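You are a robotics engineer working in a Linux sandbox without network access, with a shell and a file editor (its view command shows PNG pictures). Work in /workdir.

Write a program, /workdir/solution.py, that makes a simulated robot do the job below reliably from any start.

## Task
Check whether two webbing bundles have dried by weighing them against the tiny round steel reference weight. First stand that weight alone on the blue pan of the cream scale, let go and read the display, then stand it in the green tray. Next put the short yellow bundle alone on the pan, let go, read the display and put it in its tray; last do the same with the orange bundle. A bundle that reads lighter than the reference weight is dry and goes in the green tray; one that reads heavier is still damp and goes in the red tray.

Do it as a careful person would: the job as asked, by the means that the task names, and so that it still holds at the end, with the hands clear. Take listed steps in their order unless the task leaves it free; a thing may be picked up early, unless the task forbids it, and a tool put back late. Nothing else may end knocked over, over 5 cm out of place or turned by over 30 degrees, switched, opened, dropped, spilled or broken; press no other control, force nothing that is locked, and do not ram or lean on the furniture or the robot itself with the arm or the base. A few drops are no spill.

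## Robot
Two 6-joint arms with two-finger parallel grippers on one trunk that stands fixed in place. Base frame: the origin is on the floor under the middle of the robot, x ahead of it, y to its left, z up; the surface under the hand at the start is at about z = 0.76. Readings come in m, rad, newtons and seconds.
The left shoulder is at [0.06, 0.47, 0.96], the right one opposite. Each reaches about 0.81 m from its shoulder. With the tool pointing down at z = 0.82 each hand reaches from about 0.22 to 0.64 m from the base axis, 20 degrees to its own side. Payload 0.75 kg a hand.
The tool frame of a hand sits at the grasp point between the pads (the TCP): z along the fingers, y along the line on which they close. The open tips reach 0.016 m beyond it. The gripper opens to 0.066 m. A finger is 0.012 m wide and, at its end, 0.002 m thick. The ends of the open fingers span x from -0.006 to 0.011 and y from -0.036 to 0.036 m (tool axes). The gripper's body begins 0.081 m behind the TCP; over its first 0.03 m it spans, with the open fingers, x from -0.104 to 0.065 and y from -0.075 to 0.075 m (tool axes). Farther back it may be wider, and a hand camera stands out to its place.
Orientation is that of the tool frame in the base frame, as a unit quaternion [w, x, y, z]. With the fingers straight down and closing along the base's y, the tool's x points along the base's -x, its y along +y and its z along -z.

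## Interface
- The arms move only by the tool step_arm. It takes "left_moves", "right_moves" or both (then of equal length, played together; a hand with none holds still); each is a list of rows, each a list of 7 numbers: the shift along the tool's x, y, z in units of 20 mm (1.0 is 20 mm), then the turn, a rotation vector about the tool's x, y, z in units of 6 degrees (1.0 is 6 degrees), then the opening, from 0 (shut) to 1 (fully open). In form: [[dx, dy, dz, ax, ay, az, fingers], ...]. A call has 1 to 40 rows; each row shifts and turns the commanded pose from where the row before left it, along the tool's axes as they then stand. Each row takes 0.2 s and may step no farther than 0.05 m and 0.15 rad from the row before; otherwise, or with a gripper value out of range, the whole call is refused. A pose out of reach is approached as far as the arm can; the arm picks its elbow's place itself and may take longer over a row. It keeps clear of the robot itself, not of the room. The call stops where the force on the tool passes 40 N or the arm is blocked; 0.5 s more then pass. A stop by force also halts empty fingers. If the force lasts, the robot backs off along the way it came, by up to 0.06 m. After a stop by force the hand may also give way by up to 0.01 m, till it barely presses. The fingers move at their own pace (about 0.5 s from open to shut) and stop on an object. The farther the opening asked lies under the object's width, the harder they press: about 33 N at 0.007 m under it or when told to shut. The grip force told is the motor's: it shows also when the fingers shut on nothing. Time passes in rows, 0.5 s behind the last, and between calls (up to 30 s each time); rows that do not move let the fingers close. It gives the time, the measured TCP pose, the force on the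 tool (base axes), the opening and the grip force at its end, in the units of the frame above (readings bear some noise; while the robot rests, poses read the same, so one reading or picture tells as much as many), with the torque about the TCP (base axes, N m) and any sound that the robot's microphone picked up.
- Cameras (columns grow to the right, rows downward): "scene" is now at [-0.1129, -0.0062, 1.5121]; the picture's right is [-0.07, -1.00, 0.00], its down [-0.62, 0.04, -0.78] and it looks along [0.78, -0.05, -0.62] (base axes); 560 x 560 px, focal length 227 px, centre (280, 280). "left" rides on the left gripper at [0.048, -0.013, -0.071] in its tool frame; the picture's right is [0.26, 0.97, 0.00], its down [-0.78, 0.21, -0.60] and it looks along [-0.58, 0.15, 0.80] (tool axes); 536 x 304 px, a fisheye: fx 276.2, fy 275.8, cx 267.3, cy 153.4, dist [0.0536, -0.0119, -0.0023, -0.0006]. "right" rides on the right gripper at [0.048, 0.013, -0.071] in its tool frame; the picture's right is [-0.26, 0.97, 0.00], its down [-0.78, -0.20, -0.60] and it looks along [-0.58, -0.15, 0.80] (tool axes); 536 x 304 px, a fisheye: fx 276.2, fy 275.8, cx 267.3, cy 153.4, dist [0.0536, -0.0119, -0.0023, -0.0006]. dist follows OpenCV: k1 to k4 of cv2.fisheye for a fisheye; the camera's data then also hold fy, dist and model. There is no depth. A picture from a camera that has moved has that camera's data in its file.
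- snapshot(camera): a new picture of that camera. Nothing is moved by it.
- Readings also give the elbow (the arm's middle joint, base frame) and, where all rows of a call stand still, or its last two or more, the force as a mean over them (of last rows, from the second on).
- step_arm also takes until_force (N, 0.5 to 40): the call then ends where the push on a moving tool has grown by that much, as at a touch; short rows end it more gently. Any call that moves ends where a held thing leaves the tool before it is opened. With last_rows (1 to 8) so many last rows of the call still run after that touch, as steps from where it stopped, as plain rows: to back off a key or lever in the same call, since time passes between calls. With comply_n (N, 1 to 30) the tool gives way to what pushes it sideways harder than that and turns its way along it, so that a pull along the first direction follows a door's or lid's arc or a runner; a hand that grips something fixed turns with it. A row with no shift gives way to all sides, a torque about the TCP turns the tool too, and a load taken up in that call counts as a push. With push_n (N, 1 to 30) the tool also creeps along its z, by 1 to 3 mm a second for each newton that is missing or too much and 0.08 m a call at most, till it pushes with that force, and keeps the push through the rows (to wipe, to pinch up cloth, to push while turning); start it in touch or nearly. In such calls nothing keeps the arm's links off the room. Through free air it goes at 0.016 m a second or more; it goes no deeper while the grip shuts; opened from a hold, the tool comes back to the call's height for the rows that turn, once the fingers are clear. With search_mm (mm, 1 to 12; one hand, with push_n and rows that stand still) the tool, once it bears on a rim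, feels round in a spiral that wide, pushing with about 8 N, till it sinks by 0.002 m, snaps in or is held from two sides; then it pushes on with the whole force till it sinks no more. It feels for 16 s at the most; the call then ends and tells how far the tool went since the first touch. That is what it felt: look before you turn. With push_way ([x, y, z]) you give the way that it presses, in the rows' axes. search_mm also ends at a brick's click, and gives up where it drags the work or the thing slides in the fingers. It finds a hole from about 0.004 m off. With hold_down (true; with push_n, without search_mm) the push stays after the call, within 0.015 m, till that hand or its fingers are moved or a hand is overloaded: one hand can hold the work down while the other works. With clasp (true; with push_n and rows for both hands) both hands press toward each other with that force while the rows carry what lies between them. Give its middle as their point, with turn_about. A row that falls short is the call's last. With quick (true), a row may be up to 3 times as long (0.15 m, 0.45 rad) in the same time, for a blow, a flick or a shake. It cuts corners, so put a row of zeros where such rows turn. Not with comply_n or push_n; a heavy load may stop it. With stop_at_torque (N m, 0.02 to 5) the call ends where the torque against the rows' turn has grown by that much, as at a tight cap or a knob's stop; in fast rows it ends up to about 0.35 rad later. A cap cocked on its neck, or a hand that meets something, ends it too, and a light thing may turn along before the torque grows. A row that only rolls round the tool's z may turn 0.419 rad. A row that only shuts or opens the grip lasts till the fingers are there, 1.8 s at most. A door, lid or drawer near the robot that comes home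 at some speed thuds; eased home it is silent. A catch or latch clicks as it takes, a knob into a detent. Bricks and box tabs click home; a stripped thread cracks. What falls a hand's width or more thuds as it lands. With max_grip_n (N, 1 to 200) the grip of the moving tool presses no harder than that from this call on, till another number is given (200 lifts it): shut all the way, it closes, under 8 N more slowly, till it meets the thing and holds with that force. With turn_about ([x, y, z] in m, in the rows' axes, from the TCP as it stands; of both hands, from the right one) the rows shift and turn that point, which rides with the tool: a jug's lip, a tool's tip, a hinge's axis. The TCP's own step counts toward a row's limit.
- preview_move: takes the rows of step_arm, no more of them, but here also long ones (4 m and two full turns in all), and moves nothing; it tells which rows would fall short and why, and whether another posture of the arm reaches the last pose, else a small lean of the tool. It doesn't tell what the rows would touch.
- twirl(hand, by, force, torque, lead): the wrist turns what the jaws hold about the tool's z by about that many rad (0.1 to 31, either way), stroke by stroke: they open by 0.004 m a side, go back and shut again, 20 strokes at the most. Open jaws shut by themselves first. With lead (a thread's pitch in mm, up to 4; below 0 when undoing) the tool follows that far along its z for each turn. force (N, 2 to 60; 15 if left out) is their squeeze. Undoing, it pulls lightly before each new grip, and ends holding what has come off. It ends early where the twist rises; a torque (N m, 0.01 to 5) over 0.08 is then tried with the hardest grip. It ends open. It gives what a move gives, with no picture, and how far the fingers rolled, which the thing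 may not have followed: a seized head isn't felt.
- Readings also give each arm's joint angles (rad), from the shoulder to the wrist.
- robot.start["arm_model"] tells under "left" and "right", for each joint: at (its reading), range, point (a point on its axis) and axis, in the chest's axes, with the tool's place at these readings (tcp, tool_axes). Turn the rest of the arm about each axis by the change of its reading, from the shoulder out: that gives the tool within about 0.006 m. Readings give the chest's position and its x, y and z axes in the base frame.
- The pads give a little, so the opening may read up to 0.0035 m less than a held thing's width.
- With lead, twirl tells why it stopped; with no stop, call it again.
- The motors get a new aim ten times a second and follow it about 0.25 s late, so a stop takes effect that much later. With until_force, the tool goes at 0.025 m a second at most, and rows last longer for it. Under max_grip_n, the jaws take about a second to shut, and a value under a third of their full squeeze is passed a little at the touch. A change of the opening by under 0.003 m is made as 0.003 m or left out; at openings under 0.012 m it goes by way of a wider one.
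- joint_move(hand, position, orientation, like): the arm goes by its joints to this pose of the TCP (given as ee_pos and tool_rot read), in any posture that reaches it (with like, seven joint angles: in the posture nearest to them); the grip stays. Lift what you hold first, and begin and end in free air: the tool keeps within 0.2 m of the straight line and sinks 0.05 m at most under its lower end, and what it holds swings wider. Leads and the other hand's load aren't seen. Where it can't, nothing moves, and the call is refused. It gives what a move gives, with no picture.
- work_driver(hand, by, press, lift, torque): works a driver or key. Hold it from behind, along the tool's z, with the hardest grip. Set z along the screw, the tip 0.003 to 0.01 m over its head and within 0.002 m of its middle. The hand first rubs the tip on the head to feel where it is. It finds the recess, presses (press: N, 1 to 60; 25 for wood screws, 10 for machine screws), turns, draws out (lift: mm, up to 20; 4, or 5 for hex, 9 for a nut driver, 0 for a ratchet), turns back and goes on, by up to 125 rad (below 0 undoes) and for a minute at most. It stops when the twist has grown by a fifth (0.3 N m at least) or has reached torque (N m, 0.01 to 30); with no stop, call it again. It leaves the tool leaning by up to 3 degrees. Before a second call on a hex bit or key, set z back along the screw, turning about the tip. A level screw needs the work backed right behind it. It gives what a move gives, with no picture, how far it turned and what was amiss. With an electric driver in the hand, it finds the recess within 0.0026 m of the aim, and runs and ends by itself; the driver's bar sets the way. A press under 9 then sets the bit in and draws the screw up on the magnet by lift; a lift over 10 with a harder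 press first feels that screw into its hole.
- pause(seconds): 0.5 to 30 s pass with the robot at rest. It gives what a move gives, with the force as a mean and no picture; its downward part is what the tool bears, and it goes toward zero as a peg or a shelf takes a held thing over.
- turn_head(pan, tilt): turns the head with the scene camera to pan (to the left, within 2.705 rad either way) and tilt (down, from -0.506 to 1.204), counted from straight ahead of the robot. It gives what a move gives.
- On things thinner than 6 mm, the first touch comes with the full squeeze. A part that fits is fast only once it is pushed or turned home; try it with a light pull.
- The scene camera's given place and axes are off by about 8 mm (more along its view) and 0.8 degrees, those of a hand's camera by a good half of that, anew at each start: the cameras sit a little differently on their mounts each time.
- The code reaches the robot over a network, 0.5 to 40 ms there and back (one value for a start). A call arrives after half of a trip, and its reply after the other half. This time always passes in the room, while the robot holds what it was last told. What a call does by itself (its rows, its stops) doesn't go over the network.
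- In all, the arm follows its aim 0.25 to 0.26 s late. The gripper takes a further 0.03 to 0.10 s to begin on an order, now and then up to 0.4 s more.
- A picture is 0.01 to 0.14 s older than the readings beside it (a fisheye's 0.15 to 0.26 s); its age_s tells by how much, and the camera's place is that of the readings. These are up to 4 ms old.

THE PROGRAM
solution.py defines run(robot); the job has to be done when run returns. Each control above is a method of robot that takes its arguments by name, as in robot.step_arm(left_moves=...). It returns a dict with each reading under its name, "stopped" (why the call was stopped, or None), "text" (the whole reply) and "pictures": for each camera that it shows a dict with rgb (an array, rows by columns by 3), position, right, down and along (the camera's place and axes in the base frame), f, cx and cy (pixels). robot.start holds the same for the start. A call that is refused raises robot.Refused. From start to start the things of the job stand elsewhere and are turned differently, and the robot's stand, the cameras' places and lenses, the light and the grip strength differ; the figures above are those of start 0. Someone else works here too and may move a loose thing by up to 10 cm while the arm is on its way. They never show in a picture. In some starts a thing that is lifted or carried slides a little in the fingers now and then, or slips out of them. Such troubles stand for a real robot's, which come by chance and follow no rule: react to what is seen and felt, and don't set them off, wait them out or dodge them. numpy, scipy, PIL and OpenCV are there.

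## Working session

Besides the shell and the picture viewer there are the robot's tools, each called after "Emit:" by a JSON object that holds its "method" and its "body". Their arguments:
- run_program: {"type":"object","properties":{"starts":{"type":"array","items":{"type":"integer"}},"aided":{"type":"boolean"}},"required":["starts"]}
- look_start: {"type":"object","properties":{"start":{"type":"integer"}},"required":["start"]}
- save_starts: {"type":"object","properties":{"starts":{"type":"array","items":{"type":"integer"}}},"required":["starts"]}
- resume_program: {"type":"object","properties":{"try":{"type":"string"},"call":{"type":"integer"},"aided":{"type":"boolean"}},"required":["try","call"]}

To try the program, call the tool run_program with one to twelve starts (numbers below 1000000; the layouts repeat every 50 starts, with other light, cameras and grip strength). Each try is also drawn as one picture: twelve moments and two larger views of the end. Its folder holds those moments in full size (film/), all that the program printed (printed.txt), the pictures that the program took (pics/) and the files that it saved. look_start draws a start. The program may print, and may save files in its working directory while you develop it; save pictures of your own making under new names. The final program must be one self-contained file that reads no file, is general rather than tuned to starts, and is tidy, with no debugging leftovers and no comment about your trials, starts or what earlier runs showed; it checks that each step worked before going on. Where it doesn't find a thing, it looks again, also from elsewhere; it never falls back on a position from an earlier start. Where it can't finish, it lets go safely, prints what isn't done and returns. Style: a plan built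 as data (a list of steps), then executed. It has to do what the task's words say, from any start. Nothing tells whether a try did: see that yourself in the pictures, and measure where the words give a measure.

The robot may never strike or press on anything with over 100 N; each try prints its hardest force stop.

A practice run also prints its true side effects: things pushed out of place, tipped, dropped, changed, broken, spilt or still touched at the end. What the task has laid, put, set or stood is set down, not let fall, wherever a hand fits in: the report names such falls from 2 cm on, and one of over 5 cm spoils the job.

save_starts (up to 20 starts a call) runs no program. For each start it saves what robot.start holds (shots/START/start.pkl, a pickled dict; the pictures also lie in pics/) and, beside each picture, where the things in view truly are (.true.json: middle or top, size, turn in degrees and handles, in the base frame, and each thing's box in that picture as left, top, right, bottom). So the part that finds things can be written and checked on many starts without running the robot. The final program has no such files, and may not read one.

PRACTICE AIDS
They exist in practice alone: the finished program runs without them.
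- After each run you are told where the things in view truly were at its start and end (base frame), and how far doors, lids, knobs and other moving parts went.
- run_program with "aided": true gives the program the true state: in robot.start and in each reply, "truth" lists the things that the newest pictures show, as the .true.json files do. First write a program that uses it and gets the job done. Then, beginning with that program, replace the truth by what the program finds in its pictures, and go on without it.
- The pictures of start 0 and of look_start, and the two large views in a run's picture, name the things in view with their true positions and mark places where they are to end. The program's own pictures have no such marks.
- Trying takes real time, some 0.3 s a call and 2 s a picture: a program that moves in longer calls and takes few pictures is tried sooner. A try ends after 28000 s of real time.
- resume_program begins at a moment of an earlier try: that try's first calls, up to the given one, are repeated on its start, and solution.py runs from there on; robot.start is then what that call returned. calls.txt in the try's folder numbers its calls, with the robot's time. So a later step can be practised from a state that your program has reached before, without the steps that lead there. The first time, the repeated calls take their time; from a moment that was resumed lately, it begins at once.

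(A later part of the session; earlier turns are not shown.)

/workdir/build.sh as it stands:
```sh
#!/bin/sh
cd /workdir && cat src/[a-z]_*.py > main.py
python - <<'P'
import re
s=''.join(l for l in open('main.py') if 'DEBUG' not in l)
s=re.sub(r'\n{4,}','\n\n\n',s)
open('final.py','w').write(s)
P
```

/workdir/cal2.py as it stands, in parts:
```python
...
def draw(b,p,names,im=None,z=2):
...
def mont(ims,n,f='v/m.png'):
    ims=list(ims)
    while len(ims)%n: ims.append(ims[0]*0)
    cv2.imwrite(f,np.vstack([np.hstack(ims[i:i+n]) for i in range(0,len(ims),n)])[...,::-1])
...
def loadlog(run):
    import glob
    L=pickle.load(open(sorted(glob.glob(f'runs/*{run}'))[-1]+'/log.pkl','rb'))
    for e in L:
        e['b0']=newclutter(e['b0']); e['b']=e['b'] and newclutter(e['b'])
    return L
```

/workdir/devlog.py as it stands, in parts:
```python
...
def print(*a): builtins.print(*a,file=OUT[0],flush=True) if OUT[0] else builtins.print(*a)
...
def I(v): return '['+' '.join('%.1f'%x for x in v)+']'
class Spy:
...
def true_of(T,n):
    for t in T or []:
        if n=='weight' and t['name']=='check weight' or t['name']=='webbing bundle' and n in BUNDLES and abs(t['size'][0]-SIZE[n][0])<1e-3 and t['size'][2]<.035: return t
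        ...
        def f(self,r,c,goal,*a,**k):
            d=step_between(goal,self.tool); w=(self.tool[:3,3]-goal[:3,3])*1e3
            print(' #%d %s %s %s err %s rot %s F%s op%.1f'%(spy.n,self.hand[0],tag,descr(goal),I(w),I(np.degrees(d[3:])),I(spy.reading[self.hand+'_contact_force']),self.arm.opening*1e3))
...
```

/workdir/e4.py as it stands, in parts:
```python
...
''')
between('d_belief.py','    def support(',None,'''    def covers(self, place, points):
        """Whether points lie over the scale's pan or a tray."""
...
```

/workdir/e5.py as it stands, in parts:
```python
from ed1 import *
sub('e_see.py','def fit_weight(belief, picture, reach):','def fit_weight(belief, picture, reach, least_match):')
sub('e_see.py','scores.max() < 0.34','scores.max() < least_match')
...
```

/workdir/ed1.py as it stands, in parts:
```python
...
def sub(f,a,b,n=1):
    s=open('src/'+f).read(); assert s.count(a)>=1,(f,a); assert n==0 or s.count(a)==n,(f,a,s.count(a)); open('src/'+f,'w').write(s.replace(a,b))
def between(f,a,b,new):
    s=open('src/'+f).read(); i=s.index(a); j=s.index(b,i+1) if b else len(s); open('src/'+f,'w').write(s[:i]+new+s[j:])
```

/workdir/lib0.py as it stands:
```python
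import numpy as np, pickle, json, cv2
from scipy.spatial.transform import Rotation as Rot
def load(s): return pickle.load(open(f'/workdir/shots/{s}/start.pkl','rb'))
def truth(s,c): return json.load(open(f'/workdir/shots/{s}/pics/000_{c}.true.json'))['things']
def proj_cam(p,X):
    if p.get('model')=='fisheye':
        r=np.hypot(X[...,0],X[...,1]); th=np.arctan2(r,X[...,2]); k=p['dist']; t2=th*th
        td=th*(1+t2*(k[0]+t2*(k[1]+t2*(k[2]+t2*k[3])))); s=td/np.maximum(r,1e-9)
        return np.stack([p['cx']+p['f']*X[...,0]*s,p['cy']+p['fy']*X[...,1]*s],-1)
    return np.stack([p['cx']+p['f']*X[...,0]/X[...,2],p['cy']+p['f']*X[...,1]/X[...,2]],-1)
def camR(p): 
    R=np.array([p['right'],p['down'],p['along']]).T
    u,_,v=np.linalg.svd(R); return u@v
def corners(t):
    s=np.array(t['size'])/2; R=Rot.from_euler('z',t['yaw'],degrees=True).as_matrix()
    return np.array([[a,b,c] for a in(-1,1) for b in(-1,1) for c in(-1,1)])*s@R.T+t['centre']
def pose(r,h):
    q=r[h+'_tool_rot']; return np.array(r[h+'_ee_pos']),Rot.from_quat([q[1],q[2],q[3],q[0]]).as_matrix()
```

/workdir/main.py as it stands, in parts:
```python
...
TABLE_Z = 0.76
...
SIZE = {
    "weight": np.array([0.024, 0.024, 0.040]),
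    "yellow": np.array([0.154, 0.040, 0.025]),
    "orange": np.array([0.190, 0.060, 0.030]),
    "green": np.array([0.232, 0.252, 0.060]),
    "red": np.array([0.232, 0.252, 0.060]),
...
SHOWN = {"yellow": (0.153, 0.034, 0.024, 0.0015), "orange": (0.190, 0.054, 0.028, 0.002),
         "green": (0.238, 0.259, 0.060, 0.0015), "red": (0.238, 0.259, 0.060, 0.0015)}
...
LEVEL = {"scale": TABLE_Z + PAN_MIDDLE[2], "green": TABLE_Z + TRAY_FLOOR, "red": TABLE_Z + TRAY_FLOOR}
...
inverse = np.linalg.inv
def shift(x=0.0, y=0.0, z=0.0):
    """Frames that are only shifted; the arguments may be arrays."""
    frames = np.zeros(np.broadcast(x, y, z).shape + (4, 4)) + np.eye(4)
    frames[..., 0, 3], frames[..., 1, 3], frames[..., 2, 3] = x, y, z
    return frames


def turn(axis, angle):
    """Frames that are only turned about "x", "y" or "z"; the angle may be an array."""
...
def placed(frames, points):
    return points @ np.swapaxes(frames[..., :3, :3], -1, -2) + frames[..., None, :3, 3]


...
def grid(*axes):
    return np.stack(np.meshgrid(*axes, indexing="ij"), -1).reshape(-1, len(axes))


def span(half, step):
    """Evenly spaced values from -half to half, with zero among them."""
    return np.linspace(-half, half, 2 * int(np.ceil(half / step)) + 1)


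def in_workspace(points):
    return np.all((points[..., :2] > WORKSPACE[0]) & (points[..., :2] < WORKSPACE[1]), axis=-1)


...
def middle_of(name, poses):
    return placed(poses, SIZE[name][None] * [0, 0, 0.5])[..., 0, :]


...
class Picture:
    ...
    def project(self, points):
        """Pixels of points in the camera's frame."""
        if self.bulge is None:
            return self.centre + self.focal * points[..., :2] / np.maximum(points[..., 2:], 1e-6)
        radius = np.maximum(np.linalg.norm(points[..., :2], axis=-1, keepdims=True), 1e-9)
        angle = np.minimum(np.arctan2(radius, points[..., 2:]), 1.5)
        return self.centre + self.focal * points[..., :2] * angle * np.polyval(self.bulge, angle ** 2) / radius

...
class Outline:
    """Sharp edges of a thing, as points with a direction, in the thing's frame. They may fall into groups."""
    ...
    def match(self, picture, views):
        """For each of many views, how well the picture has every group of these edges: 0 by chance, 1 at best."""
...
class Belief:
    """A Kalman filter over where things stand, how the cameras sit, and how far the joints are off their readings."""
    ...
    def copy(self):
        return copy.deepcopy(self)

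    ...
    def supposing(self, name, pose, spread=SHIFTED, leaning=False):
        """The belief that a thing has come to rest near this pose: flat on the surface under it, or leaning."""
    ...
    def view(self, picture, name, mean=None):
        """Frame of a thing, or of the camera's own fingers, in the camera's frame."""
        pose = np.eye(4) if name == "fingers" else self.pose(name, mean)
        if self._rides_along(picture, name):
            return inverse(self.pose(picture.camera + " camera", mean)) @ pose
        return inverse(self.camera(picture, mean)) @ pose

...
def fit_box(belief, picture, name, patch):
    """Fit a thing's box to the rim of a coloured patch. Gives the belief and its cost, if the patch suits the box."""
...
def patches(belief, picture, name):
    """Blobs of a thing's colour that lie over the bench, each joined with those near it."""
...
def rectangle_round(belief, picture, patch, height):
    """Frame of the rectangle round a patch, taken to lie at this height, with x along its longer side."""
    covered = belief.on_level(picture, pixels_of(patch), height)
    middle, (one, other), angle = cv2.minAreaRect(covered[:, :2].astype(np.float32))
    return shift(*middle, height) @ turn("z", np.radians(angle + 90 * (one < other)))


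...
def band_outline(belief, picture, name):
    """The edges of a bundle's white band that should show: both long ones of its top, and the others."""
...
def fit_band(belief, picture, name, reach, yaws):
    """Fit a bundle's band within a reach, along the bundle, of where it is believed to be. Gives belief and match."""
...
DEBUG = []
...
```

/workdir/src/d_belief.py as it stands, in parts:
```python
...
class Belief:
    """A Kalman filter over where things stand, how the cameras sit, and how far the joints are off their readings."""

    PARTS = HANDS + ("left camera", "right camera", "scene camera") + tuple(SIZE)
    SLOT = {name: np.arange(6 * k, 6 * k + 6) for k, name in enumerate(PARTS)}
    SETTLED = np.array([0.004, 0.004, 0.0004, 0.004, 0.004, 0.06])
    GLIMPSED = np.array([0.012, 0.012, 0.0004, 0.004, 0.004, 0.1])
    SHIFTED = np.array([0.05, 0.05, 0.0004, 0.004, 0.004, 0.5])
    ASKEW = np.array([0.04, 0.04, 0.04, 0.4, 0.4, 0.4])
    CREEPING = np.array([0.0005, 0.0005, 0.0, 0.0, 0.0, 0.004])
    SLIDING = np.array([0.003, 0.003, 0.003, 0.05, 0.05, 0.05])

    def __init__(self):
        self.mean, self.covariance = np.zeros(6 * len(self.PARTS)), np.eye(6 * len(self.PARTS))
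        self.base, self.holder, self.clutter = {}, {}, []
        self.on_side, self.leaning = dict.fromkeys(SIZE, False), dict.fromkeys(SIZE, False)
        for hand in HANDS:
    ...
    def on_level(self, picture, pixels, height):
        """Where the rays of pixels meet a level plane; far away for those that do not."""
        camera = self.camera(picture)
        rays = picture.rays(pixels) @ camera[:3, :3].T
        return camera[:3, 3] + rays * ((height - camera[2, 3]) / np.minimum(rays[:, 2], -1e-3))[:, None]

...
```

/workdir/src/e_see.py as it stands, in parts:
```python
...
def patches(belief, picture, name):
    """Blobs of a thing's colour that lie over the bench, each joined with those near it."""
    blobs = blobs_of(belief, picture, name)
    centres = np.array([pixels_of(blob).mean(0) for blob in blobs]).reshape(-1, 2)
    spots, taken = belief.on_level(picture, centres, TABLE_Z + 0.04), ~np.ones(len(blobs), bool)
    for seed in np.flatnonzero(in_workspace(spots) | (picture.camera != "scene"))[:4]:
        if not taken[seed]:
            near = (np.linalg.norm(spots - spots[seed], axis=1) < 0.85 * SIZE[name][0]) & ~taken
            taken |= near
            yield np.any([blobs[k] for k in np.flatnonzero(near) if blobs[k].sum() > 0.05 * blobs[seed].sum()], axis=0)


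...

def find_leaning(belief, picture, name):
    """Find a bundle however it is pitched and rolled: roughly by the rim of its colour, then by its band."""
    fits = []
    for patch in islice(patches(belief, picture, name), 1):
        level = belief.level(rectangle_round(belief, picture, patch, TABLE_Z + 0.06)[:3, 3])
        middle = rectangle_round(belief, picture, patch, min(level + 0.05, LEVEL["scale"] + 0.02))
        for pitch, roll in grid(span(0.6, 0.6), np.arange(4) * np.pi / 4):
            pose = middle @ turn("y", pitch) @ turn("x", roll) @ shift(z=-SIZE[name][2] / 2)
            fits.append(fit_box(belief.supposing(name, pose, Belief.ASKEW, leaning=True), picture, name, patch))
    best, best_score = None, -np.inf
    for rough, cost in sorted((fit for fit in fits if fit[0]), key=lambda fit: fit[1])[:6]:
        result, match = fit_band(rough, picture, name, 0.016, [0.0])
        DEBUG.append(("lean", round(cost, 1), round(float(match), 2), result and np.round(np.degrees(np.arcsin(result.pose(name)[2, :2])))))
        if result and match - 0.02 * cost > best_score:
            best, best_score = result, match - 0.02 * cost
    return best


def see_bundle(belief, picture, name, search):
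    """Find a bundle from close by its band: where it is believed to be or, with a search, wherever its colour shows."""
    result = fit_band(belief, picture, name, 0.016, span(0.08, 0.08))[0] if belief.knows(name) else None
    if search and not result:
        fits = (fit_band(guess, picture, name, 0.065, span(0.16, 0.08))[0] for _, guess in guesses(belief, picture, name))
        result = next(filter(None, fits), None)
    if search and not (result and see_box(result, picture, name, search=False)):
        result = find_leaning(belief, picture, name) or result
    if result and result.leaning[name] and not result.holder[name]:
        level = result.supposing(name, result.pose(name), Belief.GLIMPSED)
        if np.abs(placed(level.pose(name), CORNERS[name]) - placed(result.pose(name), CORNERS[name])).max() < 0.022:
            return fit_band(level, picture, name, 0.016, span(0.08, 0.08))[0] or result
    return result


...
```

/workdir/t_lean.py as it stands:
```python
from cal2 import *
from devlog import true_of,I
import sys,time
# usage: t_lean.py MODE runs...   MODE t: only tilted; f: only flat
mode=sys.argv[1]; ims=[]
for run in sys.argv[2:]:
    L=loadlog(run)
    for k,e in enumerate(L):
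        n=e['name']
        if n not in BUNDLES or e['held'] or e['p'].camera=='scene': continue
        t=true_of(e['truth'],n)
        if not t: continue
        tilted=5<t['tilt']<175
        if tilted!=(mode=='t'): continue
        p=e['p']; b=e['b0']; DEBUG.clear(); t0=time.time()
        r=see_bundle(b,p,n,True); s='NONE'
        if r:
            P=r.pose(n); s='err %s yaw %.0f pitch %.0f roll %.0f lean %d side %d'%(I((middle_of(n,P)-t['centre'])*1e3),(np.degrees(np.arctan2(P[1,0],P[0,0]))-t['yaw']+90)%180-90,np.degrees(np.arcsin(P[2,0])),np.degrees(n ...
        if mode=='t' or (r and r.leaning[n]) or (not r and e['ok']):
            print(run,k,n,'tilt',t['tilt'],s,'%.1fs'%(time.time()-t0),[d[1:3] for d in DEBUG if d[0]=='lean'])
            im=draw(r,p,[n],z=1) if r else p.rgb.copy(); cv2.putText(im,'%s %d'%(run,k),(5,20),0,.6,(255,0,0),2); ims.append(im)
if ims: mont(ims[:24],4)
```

View /workdir/v/m.png

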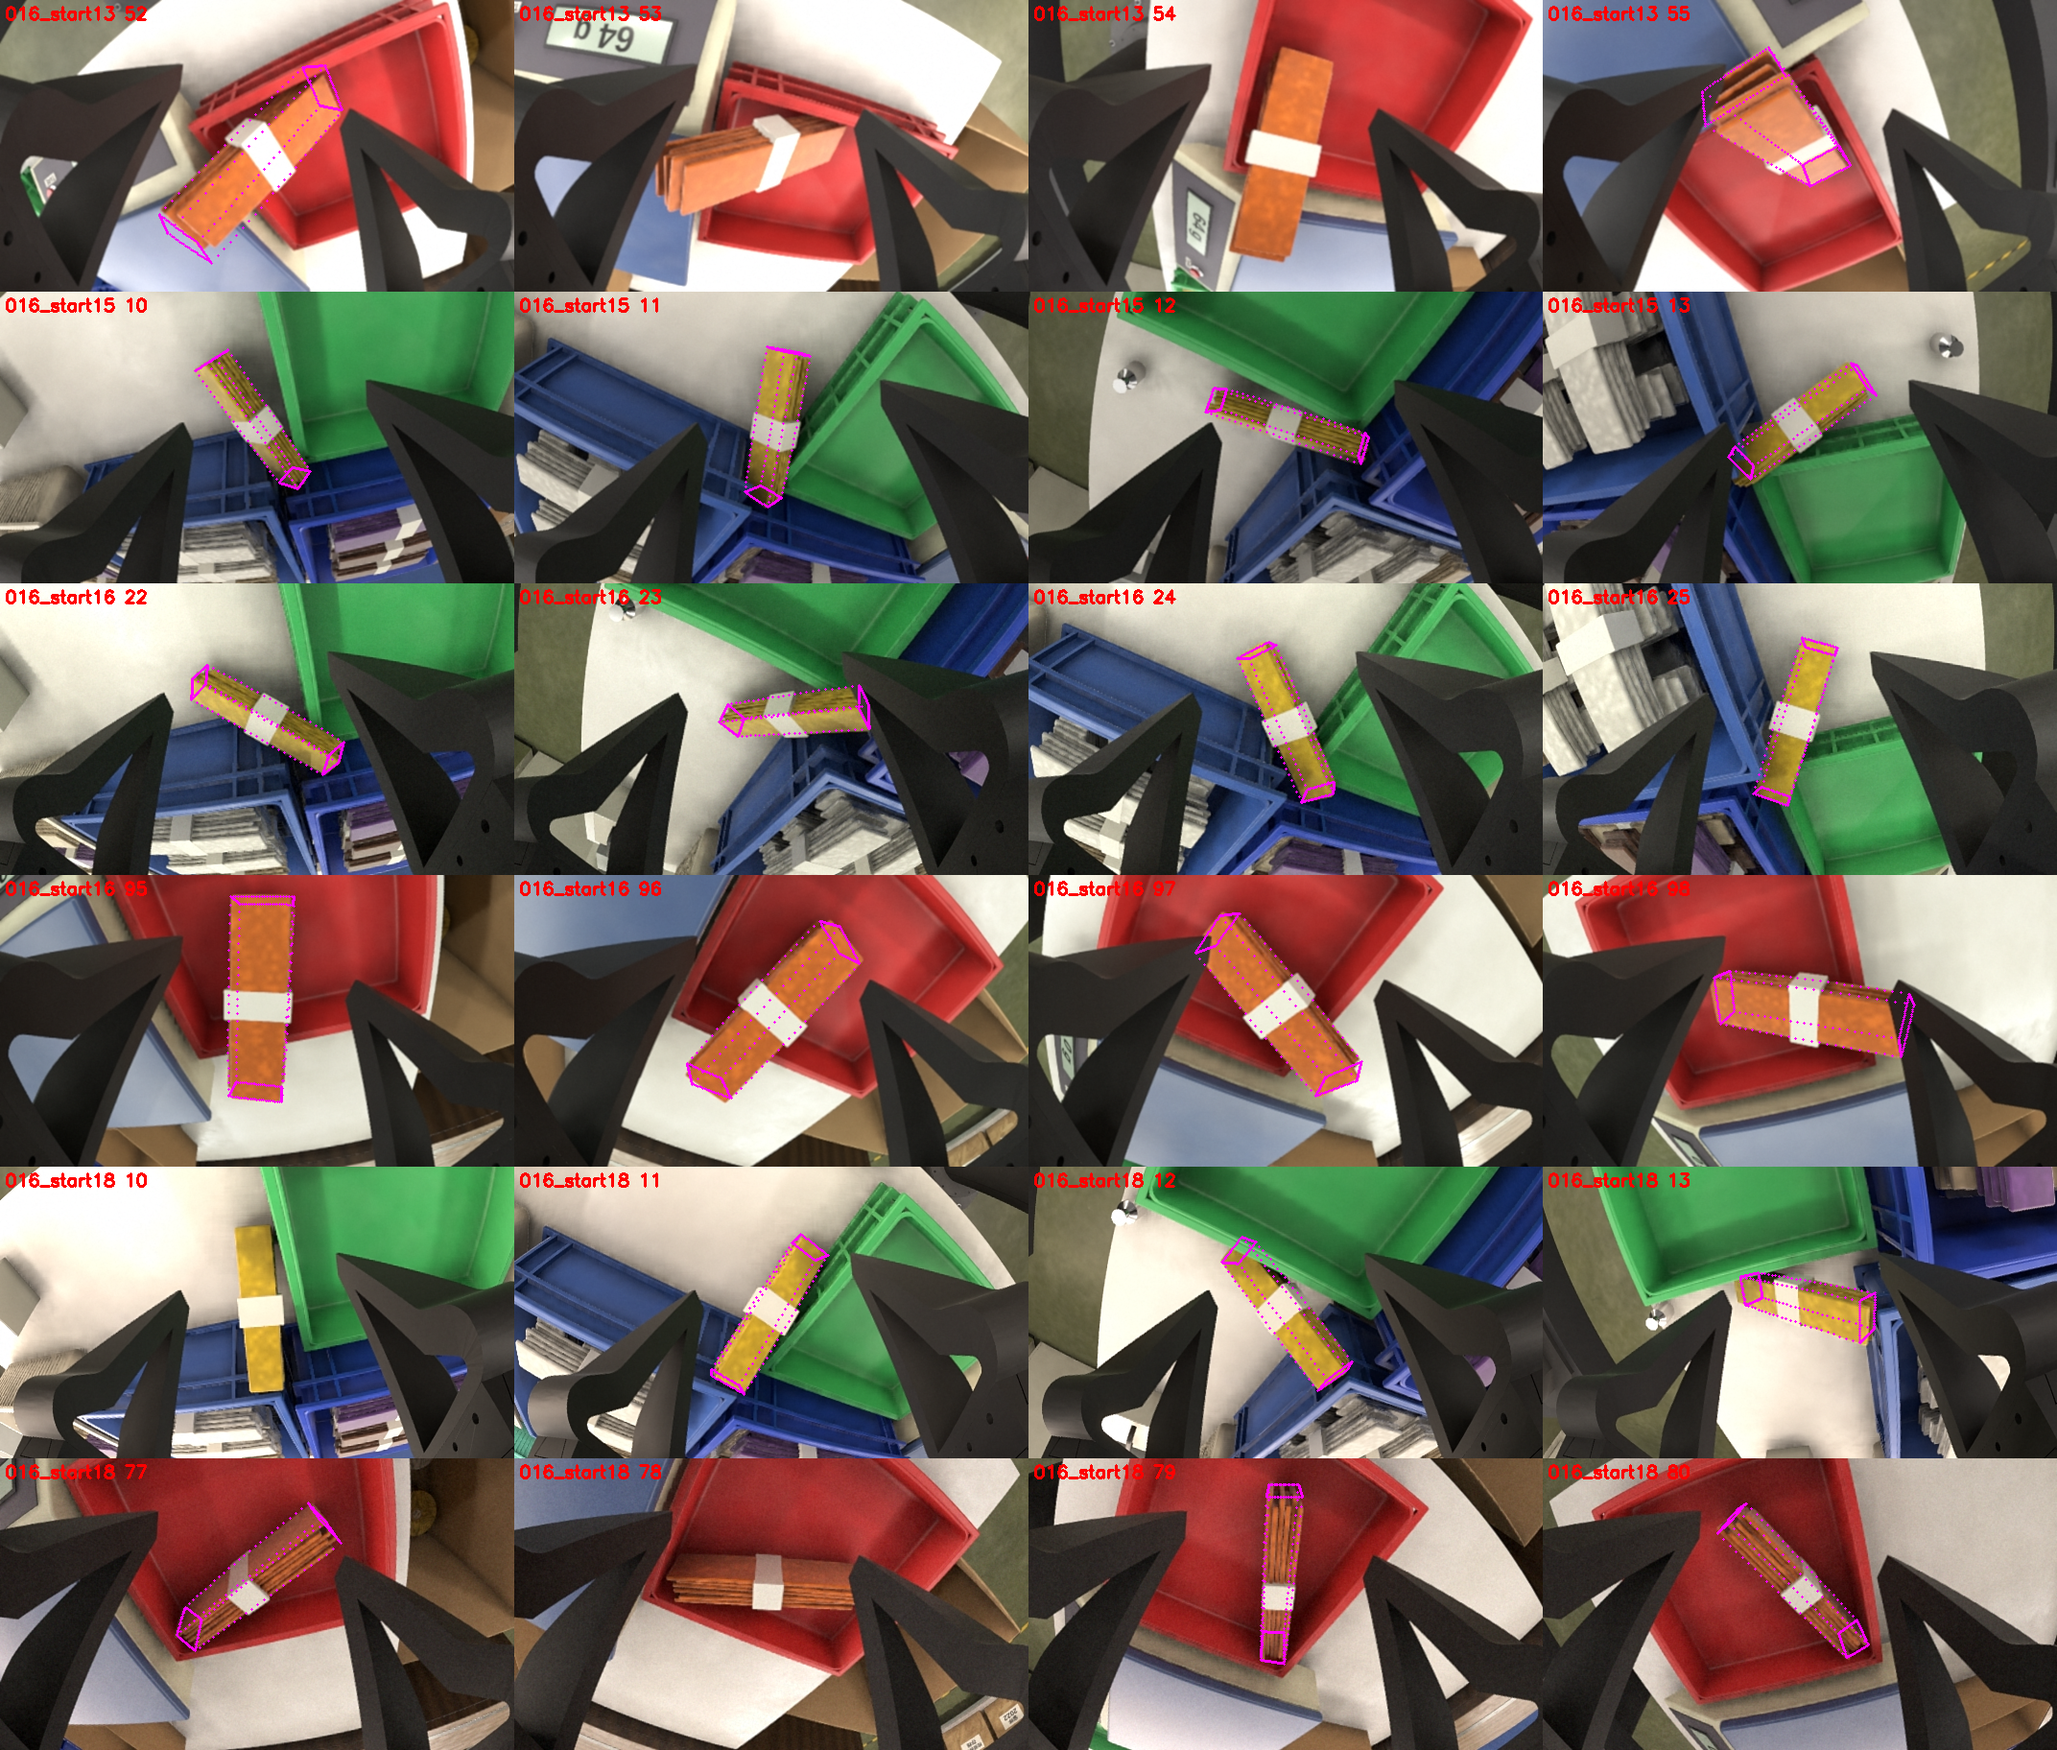

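```bash
cd /workdir; cat > t_l2.py <<'P'
from cal2 import *
from devlog import true_of,I
ims=[]
for run,k in [('016_start13',53),('016_start13',54),('016_start18',10),('016_start18',78)]:
    e=loadlog(run)[k]; name=e['name']; picture=p=e['p']; belief=e['b0']; t=true_of(e['truth'],name); fits=[]
    for patch in islice(patches(belief, picture, name), 1):
        level = belief.level(rectangle_round(belief, picture, patch, TABLE_Z + 0.06)[:3, 3])
        middle = rectangle_round(belief, picture, patch, min(level + 0.05, LEVEL["scale"] + 0.02))
        for pitch, roll in grid(span(0.6, 0.6), np.arange(4) * np.pi / 4):
            pose = middle @ turn("y", pitch) @ turn("x", roll) @ shift(z=-SIZE[name][2] / 2)
            fits.append(fit_box(belief.supposing(name, pose, Belief.ASKEW, leaning=True), picture, name, patch))
    im=p.rgb.copy(); im[patch]=im[patch]//2+np.uint8([0,0,127]); ims.append(im)
    fits=sorted((f for f in fits if f[0]),key=lambda f:f[1])
    for r,c in fits[:3]:
        P=r.pose(name); DEBUG.clear(); fit_band(r,p,name,.016,[0.]); print(run,k,'%.1f'%c,I((middle_of(name,P)-t['centre'])*1e3),np.degrees(np.arcsin(P[2,0])).round(),np.degrees(np.arctan2(P[2,1],P[2,2])).round(),DEBUG)
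        im=draw(r,p,[name],z=1)
        for u,v in p.project(placed(r.view(p,name),band_outline(r,p,name).points)): cv2.circle(im,(int(u),int(v)),1,(0,0,255),-1)
        ims.append(im)
mont(ims,4)
P
python t_l2.py
```

```text
016_start13 53 32.3 [-34.8 -54.0 94.0] -38.0 30.0 [('o', 0.016, 0.18, False)]
016_start13 53 34.3 [-6.3 -30.5 38.4] -33.0 17.0 [('o', 0.016, 0.2, False)]
016_start13 53 51.9 [7.7 3.6 -10.3] -44.0 -179.0 [('o', 0.016, 0.12, False)]
016_start13 54 23.1 [-0.7 25.4 -37.9] -44.0 124.0 [('o', 0.016, 0.31, False)]
016_start13 54 23.4 [-0.7 41.3 -26.2] -43.0 45.0 [('o', 0.016, 0.21, False)]
016_start13 54 25.9 [-0.5 25.0 -39.6] -33.0 125.0 [('o', 0.016, 0.42, False)]
016_start18 10 11.7 [84.0 -16.2 28.6] -39.0 36.0 [('y', 0.016, 0.29, False)]
016_start18 10 11.9 [73.1 -11.2 19.4] 13.0 -0.0 [('y', 0.016, 0.21, False)]
016_start18 10 11.9 [84.6 -15.1 29.5] -41.0 140.0 [('y', 0.016, 0.18, False)]
016_start18 78 4.1 [8.0 -18.4 25.3] 25.0 47.0 [('o', 0.016, 0.48, True)]
016_start18 78 10.3 [26.1 -12.9 -0.6] 16.0 45.0 [('o', 0.016, 0.39, False)]
016_start18 78 20.8 [10.4 -16.6 17.5] 26.0 -135.0 [('o', 0.016, 0.19, True)]
```

View /workdir/v/m.png

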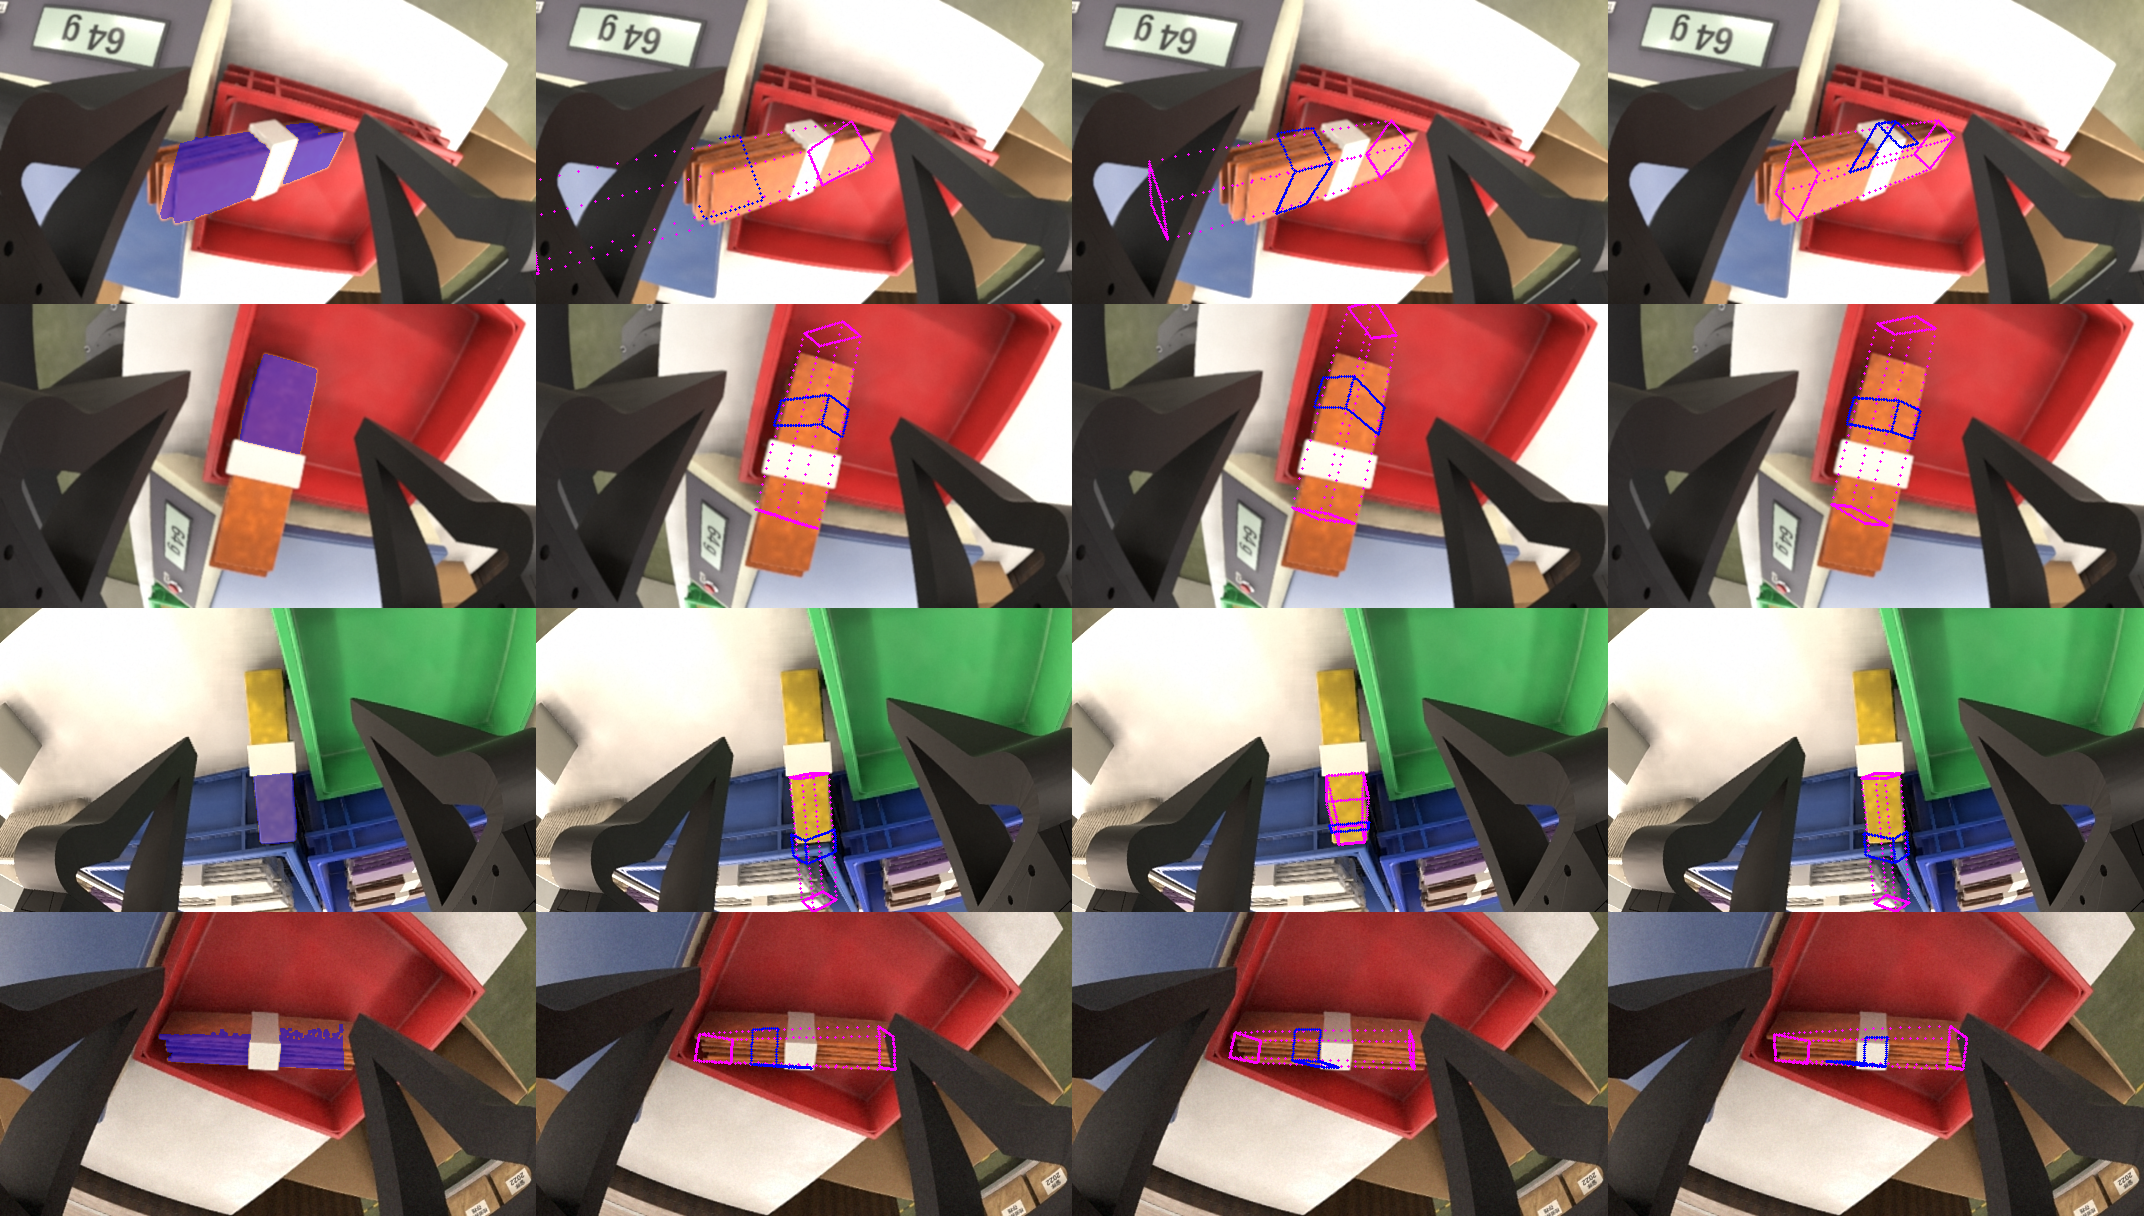

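```bash
cd /workdir; cat > /tmp/e.py <<'P'
import sys; sys.path.insert(0,'/workdir')
from ed1 import *
sub('e_see.py','''    spots, taken = belief.on_level(picture, centres, TABLE_Z + 0.04), ~np.ones(len(blobs), bool)
    for seed in np.flatnonzero(in_workspace(spots) | (picture.camera != "scene"))[:4]:
''','''    over_bench = in_workspace(belief.on_level(picture, centres, TABLE_Z + 0.04)) | (picture.camera != "scene")
    spots, taken = belief.on_level(picture, centres, LEVEL["scale"]), np.zeros(len(blobs), bool)
    for seed in np.flatnonzero(over_bench)[:4]:
''')
sub('d_belief.py','ASKEW = np.array([0.04, 0.04, 0.04, 0.4, 0.4, 0.4])','ASKEW = np.array([0.04, 0.04, 0.04, 0.2, 0.4, 0.4])')
sub('e_see.py','''        if result and match - 0.02 * cost > best_score:
            best, best_score = result, match - 0.02 * cost
''','''        if result:
            score = match - 0.02 * cost - 0.25 * abs(np.prod(result.pose(name)[2, 1:3]))
            best, best_score = (result, score) if score > best_score else (best, best_score)
''')
P
python /tmp/e.py; ./build.sh; python t_lean.py t 016_start13 016_start15 016_start16 016_start17 016_start18 | sed 's/\[(np.*//'
```

```text
016_start13 52 orange tilt 40 err [9.8 -7.3 -1.0] yaw 1 pitch -31 roll 118 lean 1 side 1 4.4s 
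016_start13 53 orange tilt 40 err [-25.6 -16.2 14.7] yaw 6 pitch -41 roll 90 lean 1 side 1 2.8s 
016_start13 54 orange tilt 40 err [-2.5 -5.1 -1.7] yaw -1 pitch -39 roll -2 lean 1 side 0 5.2s 
016_start13 55 orange tilt 40 err [-3.8 3.4 -0.4] yaw 2 pitch -38 roll -1 lean 1 side 0 4.4s 
016_start15 10 yellow tilt 47 err [5.8 1.3 2.6] yaw -1 pitch 20 roll 43 lean 1 side 0 4.3s 
016_start15 11 yellow tilt 47 err [0.5 4.2 3.2] yaw -0 pitch 17 roll 44 lean 1 side 0 4.8s 
016_start15 12 yellow tilt 47 err [-4.7 4.4 -0.7] yaw -2 pitch 16 roll 68 lean 1 side 1 3.8s 
016_start15 13 yellow tilt 47 err [-23.3 4.9 -33.4] yaw 2 pitch 0 roll -0 lean 0 side 0 0.6s []
016_start16 22 yellow tilt 30 err [-6.0 12.4 -2.5] yaw -0 pitch 26 roll 83 lean 1 side 1 4.1s 
016_start16 23 yellow tilt 30 err [21.2 18.3 -2.5] yaw 3 pitch 27 roll 19 lean 1 side 0 4.4s 
016_start16 24 yellow tilt 30 err [-5.1 9.6 2.0] yaw 2 pitch 25 roll 5 lean 1 side 0 4.9s 
016_start16 25 yellow tilt 30 err [4.2 6.0 6.5] yaw 1 pitch 25 roll -2 lean 1 side 0 4.1s 
016_start16 95 orange tilt 157 err [0.9 4.8 4.0] yaw 1 pitch -23 roll 2 lean 1 side 0 5.0s 
016_start16 96 orange tilt 157 err [1.9 -0.1 5.7] yaw -2 pitch -22 roll 22 lean 1 side 0 5.7s 
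016_start16 97 orange tilt 157 err [-5.6 -3.0 -2.1] yaw -1 pitch -26 roll -4 lean 1 side 0 5.4s 
016_start16 98 orange tilt 157 err [-3.7 0.2 -7.1] yaw -1 pitch -21 roll -4 lean 1 side 0 5.3s 
016_start18 10 yellow tilt 38 err [4.5 3.2 8.7] yaw -0 pitch -41 roll 2 lean 1 side 0 3.8s 
016_start18 11 yellow tilt 38 err [0.2 4.7 5.3] yaw 1 pitch 40 roll 9 lean 1 side 0 4.5s 
016_start18 12 yellow tilt 38 err [-7.7 0.1 3.1] yaw 1 pitch -40 roll 3 lean 1 side 0 3.9s 
016_start18 13 yellow tilt 38 err [-2.5 3.7 -2.3] yaw -0 pitch -38 roll 2 lean 1 side 0 4.3s 
016_start18 77 orange tilt 90 err [-4.8 -11.9 -0.0] yaw 0 pitch -0 roll 90 lean 0 side 1 4.7s 
016_start18 78 orange tilt 90 err [20.7 0.3 -13.5] yaw -5 pitch -3 roll 29 lean 1 side 0 4.4s 
016_start18 79 orange tilt 90 err [-6.5 -6.5 0.0] yaw -4 pitch -0 roll 90 lean 0 side 1 3.7s 
016_start18 80 orange tilt 90 err [-0.5 -1.2 0.0] yaw 1 pitch -0 roll 90 lean 0 side 1 3.1s 
```

```bash
cd /workdir; time python t_lean.py f 017_start14 017_start27 017_start4 017_start54 017_start64 016_start11 016_start17 016_start13 | sed 's/\[(np.*//'
```

```text
016_start11 123 orange tilt 0 NONE 1.2s []
016_start13 46 orange tilt 0 err [-2.4 -4.8 -6.5] yaw -2 pitch -4 roll 22 lean 1 side 0 3.0s 
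016_start13 48 orange tilt 0 err [-1.2 -2.3 -1.4] yaw -1 pitch -2 roll 144 lean 1 side 1 3.5s 
real	2m30.655s
user	3m10.217s
sys	0m4.067s
```

```bash
cd /workdir; cat > /tmp/e.py <<'P'
import sys; sys.path.insert(0,'/workdir')
from ed1 import *
sub('e_see.py','''def find_leaning(belief, picture, name):''','''def layering(belief, picture, name):
    """How far the streaks of a bundle's layers show on its narrow faces and not on its broad ones; 0 by chance."""
    view, size = belief.view(picture, name) @ shift(z=SIZE[name][2] / 2), np.array(SHOWN[name][:3])
    eye, score, area = inverse(view)[:3, 3], 0.0, 1e-9
    for normal, across, sign in ((1, 2, 1), (2, 1, -1)):
        points = np.zeros((90, 3))
        points[:, [0, across]] = grid(np.r_[span(0.1, 0.03) - 0.27, span(0.1, 0.03) + 0.27], span(0.4, 0.2)) * size[[0, across]]
        points[:, normal] = np.sign(eye[normal]) * size[normal] / 2
        shown = size[across] * max(abs(eye[normal]) - size[normal] / 2, 0)
        streaks = Outline(points, np.eye(3)[[0] * 90]).match(picture, view[None])[0]
        score, area = score + sign * shown * (streaks - 0.2), area + shown
    return score / area


def find_leaning(belief, picture, name):''')
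sub('e_see.py','''- 0.25 * abs(np.prod(result.pose(name)[2, 1:3]))
''','''- 0.25 * abs(np.prod(result.pose(name)[2, 1:3])) + layering(result, picture, name)
            DEBUG.append(("sc", round(cost), round(float(match), 2), round(layering(result, picture, name), 2), round(np.degrees(np.arctan2(*result.pose(name)[2, 1:3])))))
''')
P
python /tmp/e.py; ./build.sh; sed -i "s/\[d\[1:3\] for d in DEBUG if d\[0\]=='lean'\]/' '.join('%d,%.2f,%.2f:%d'%d[1:] for d in DEBUG if d[0]=='sc')/" t_lean.py; python t_lean.py t 016_start13 016_start15 016_start16 016_start17 016_start18
```

```text
016_start13 52 orange tilt 40 err [9.8 -7.3 -1.0] yaw 1 pitch -31 roll 118 lean 1 side 1 4.0s 28,0.64,-0.12:118
016_start13 53 orange tilt 40 err [-25.6 -16.2 14.7] yaw 6 pitch -41 roll 90 lean 1 side 1 2.3s 15,0.66,-0.04:90 30,0.79,0.05:-2
016_start13 54 orange tilt 40 err [-2.5 -5.1 -1.7] yaw -1 pitch -39 roll -2 lean 1 side 0 4.3s 4,0.94,0.17:-2 7,0.94,0.16:-2 9,0.85,0.11:36 10,0.87,0.02:129 12,0.86,0.11:35
016_start13 55 orange tilt 40 err [-3.8 3.4 -0.4] yaw 2 pitch -38 roll -1 lean 1 side 0 3.6s 5,0.93,0.15:-1
016_start15 10 yellow tilt 47 err [5.8 1.3 2.6] yaw -1 pitch 20 roll 43 lean 1 side 0 3.6s 3,0.84,0.07:43 4,0.85,0.08:43
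016_start15 11 yellow tilt 47 err [0.5 4.2 3.2] yaw -0 pitch 17 roll 44 lean 1 side 0 4.0s 4,0.83,0.09:44 4,0.83,0.09:44 6,0.66,-0.12:135 6,0.66,-0.14:135 7,0.79,0.11:43 8,0.62,0.12:21
016_start15 12 yellow tilt 47 err [-4.7 4.4 -0.7] yaw -2 pitch 16 roll 68 lean 1 side 1 3.4s 3,0.76,0.19:46 7,0.85,0.17:68 7,0.62,0.15:45 19,0.80,0.16:46
016_start15 13 yellow tilt 47 err [-23.3 4.9 -33.4] yaw 2 pitch 0 roll -0 lean 0 side 0 0.5s 
016_start16 22 yellow tilt 30 err [-8.8 14.3 -4.0] yaw -1 pitch 25 roll 20 lean 1 side 0 3.5s 6,0.80,0.04:83 7,0.83,0.12:20 8,0.59,0.08:16 10,0.85,0.06:15
016_start16 23 yellow tilt 30 err [21.2 18.3 -2.5] yaw 3 pitch 27 roll 19 lean 1 side 0 3.8s 5,0.54,-0.06:104 6,0.76,0.17:19 7,0.71,0.02:15
016_start16 24 yellow tilt 30 err [-0.9 4.8 6.1] yaw -0 pitch 25 roll 3 lean 1 side 0 4.1s 4,0.80,-0.02:5 5,0.78,0.03:3 5,0.81,0.08:40 5,0.73,0.08:41 7,0.62,-0.11:94 7,0.63,-0.11:94
016_start16 25 yellow tilt 30 err [4.2 6.0 6.5] yaw 1 pitch 25 roll -2 lean 1 side 0 3.6s 6,0.91,0.02:-2 6,0.80,-0.05:73 6,0.76,-0.05:72 7,0.83,-0.06:120 7,0.79,-0.06:119 8,0.91,0.00:0
016_start16 95 orange tilt 157 err [-6.4 2.8 1.9] yaw -1 pitch -22 roll -9 lean 1 side 0 4.5s 7,0.95,0.11:2 8,0.95,0.15:-9 8,0.72,0.05:137 9,0.64,0.05:137 9,0.71,0.01:46 10,0.68,0.01:46
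016_start16 96 orange tilt 157 err [1.9 -0.1 5.7] yaw -2 pitch -22 roll 22 lean 1 side 0 5.4s 9,0.80,0.12:22 9,0.76,0.12:22 12,0.75,0.06:108 12,0.82,0.04:112 14,0.70,0.12:22
016_start16 97 orange tilt 157 err [-5.6 -3.0 -2.1] yaw -1 pitch -26 roll -4 lean 1 side 0 5.3s 6,0.78,0.14:156 6,0.90,0.15:-4 8,0.81,0.13:156 8,0.90,0.14:-16 10,0.87,0.05:30 10,0.83,-0.06:68
016_start16 98 orange tilt 157 err [-3.7 0.2 -7.1] yaw -1 pitch -21 roll -4 lean 1 side 0 5.2s 2,0.85,0.11:-2 3,0.59,0.10:155 3,0.89,0.15:-4 3,0.58,0.09:34 4,0.52,0.00:97
016_start18 10 yellow tilt 38 err [4.5 3.2 8.7] yaw -0 pitch -41 roll 2 lean 1 side 0 3.8s 4,0.94,-0.03:2 7,0.94,-0.03:1 9,0.85,-0.04:118 9,0.83,-0.05:116 11,0.81,-0.12:60 14,0.84,-0.04:120
016_start18 11 yellow tilt 38 err [0.2 4.7 5.3] yaw 1 pitch 40 roll 9 lean 1 side 0 4.4s 5,0.79,0.02:144 8,0.87,-0.03:9 8,0.82,0.03:145 8,0.80,-0.07:71 9,0.81,0.10:31 10,0.73,-0.07:75
016_start18 12 yellow tilt 38 err [-7.7 0.1 3.1] yaw 1 pitch -40 roll 3 lean 1 side 0 4.0s 19,0.83,0.00:3 19,0.52,0.11:41 22,0.59,-0.07:104 26,0.60,0.08:36
016_start18 13 yellow tilt 38 err [-2.5 3.7 -2.3] yaw -0 pitch -38 roll 2 lean 1 side 0 4.2s 11,0.71,0.03:2 17,0.74,0.03:4
016_start18 77 orange tilt 90 err [-4.8 -11.9 -0.0] yaw 0 pitch -0 roll 90 lean 0 side 1 4.7s 8,0.64,0.31:74 8,0.61,0.27:75 11,0.65,0.30:74
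016_start18 78 orange tilt 90 err [20.7 0.3 -13.5] yaw -5 pitch -3 roll 29 lean 1 side 0 4.8s 21,0.63,-0.21:29
016_start18 79 orange tilt 90 err [-6.5 -6.5 0.0] yaw -4 pitch -0 roll 90 lean 0 side 1 4.3s 4,0.80,0.34:91 5,0.90,0.33:92 6,0.78,0.34:91 16,0.90,0.31:94
016_start18 80 orange tilt 90 err [-0.5 -1.2 0.0] yaw 1 pitch -0 roll 90 lean 0 side 1 3.7s 3,0.90,0.17:96 5,0.90,0.17:96 8,0.79,0.11:93 10,0.87,0.22:109 10,0.85,0.17:108 14,0.88,0.13:97
```

```bash
cd /workdir; cat > /tmp/e.py <<'P'
import sys; sys.path.insert(0,'/workdir')
from ed1 import *
between('e_see.py','def layering(','def find_leaning(','''def layering(belief, picture, name):
    """How much more a bundle is streaked on its narrow faces, where its layers show, than on its broad ones."""
    view = belief.view(picture, name) @ shift(z=SIZE[name][2] / 2)
    eye, half = inverse(view)[:3, 3], np.array(SHOWN[name][:3]) / 2
    narrow = grid([-0.7, -0.5, -0.3, 0.3, 0.5, 0.7], [1.0], span(0.8, 0.1))
    streaks = [Outline(face * half * np.sign(eye), 0 * face + [1, 0, 0]).match(picture, view[None])[0] - 0.2
               for face in (narrow, narrow[:, [0, 2, 1]])]
    shown = np.maximum(np.abs(eye) - half, 1e-6)[1:] * half[:0:-1]
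    return (shown * streaks) @ [1, -1] / shown.sum()


''')
between('e_see.py','    best, best_score = None, -np.inf\n    for rough','def see_bundle(','''    best, best_score = None, 0.4
    for rough, cost in sorted((fit for fit in fits if fit[0]), key=lambda fit: fit[1])[:6]:
        result, match = fit_band(rough, picture, name, 0.016, [0.0])
        if result:
            on_edge = abs(np.prod(result.pose(name)[2, 1:3]))
            score = match + layering(result, picture, name) - 0.02 * cost - 0.25 * on_edge
            DEBUG.append(("sc", round(cost), round(float(match), 2), round(float(score), 2), round(np.degrees(np.arctan2(*result.pose(name)[2, 1:3])))))
            if score > best_score:
                best, best_score = result, score
    return best


''')
P
python /tmp/e.py; ./build.sh; python t_lean.py t 016_start13 016_start15 016_start16 016_start17 016_start18 | cut -c1-110;  python t_lean.py f 016_start13 016_start11
```

```text
016_start13 52 orange tilt 40 NONE 4.4s 28,0.64,-0.06:118
016_start13 53 orange tilt 40 NONE 2.7s 15,0.66,0.29:90 30,0.79,0.30:-2
016_start13 54 orange tilt 40 err [-2.5 -5.1 -1.7] yaw -1 pitch -39 roll -2 lean 1 side 0 5.0s 4,0.94,1.03:-2 
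016_start13 55 orange tilt 40 err [-3.8 3.4 -0.4] yaw 2 pitch -38 roll -1 lean 1 side 0 4.0s 5,0.93,1.03:-1
016_start15 10 yellow tilt 47 err [5.8 1.3 2.6] yaw -1 pitch 20 roll 43 lean 1 side 0 4.1s 3,0.84,0.74:43 4,0.
016_start15 11 yellow tilt 47 err [0.5 4.2 3.2] yaw -0 pitch 17 roll 44 lean 1 side 0 4.5s 4,0.83,0.79:44 4,0.
016_start15 12 yellow tilt 47 err [-4.7 4.4 -0.7] yaw -2 pitch 16 roll 68 lean 1 side 1 3.7s 3,0.76,0.82:46 7,
016_start15 13 yellow tilt 47 err [-23.3 4.9 -33.4] yaw 2 pitch 0 roll -0 lean 0 side 0 0.6s 
016_start16 22 yellow tilt 30 err [-8.8 14.3 -4.0] yaw -1 pitch 25 roll 20 lean 1 side 0 3.8s 6,0.80,0.64:83 7
016_start16 23 yellow tilt 30 err [21.2 18.3 -2.5] yaw 3 pitch 27 roll 19 lean 1 side 0 3.9s 5,0.54,0.37:104 6
016_start16 24 yellow tilt 30 err [-5.1 9.6 2.0] yaw 2 pitch 25 roll 5 lean 1 side 0 4.3s 4,0.80,0.79:5 5,0.78
016_start16 25 yellow tilt 30 err [4.2 6.0 6.5] yaw 1 pitch 25 roll -2 lean 1 side 0 3.8s 6,0.91,0.89:-2 6,0.8
016_start16 95 orange tilt 157 err [0.9 4.8 4.0] yaw 1 pitch -23 roll 2 lean 1 side 0 4.7s 7,0.95,0.97:2 8,0.9
016_start16 96 orange tilt 157 err [1.9 -0.1 5.7] yaw -2 pitch -22 roll 22 lean 1 side 0 5.8s 9,0.80,0.68:22 9
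016_start16 97 orange tilt 157 err [-5.6 -3.0 -2.1] yaw -1 pitch -26 roll -4 lean 1 side 0 5.7s 6,0.78,0.78:15
016_start16 98 orange tilt 157 err [-3.7 0.2 -7.1] yaw -1 pitch -21 roll -4 lean 1 side 0 5.5s 2,0.85,0.92:-2 
016_start18 10 yellow tilt 38 err [4.5 3.2 8.7] yaw -0 pitch -41 roll 2 lean 1 side 0 3.9s 4,0.94,1.04:2 7,0.9
016_start18 11 yellow tilt 38 err [0.2 4.7 5.3] yaw 1 pitch 40 roll 9 lean 1 side 0 4.8s 5,0.79,0.63:144 8,0.8
016_start18 12 yellow tilt 38 err [-7.7 0.1 3.1] yaw 1 pitch -40 roll 3 lean 1 side 0 4.2s 19,0.83,0.57:3 19,0
016_start18 13 yellow tilt 38 err [-2.5 3.7 -2.3] yaw -0 pitch -38 roll 2 lean 1 side 0 4.5s 11,0.71,0.63:2 17
016_start18 77 orange tilt 90 err [-4.8 -11.9 -0.0] yaw 0 pitch -0 roll 90 lean 0 side 1 4.7s 8,0.64,0.67:74 8
016_start18 78 orange tilt 90 NONE 4.2s 21,0.63,-0.07:29
016_start18 79 orange tilt 90 err [-6.5 -6.5 0.0] yaw -4 pitch -0 roll 90 lean 0 side 1 3.9s 4,0.80,0.95:91 5,
016_start18 80 orange tilt 90 err [-0.5 -1.2 0.0] yaw 1 pitch -0 roll 90 lean 0 side 1 3.5s 3,0.90,0.94:96 5,0
016_start13 46 orange tilt 0 err [-2.4 -4.8 -6.5] yaw -2 pitch -4 roll 22 lean 1 side 0 3.4s 13,0.72,0.50:22
016_start11 123 orange tilt 0 NONE 1.2s 
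```

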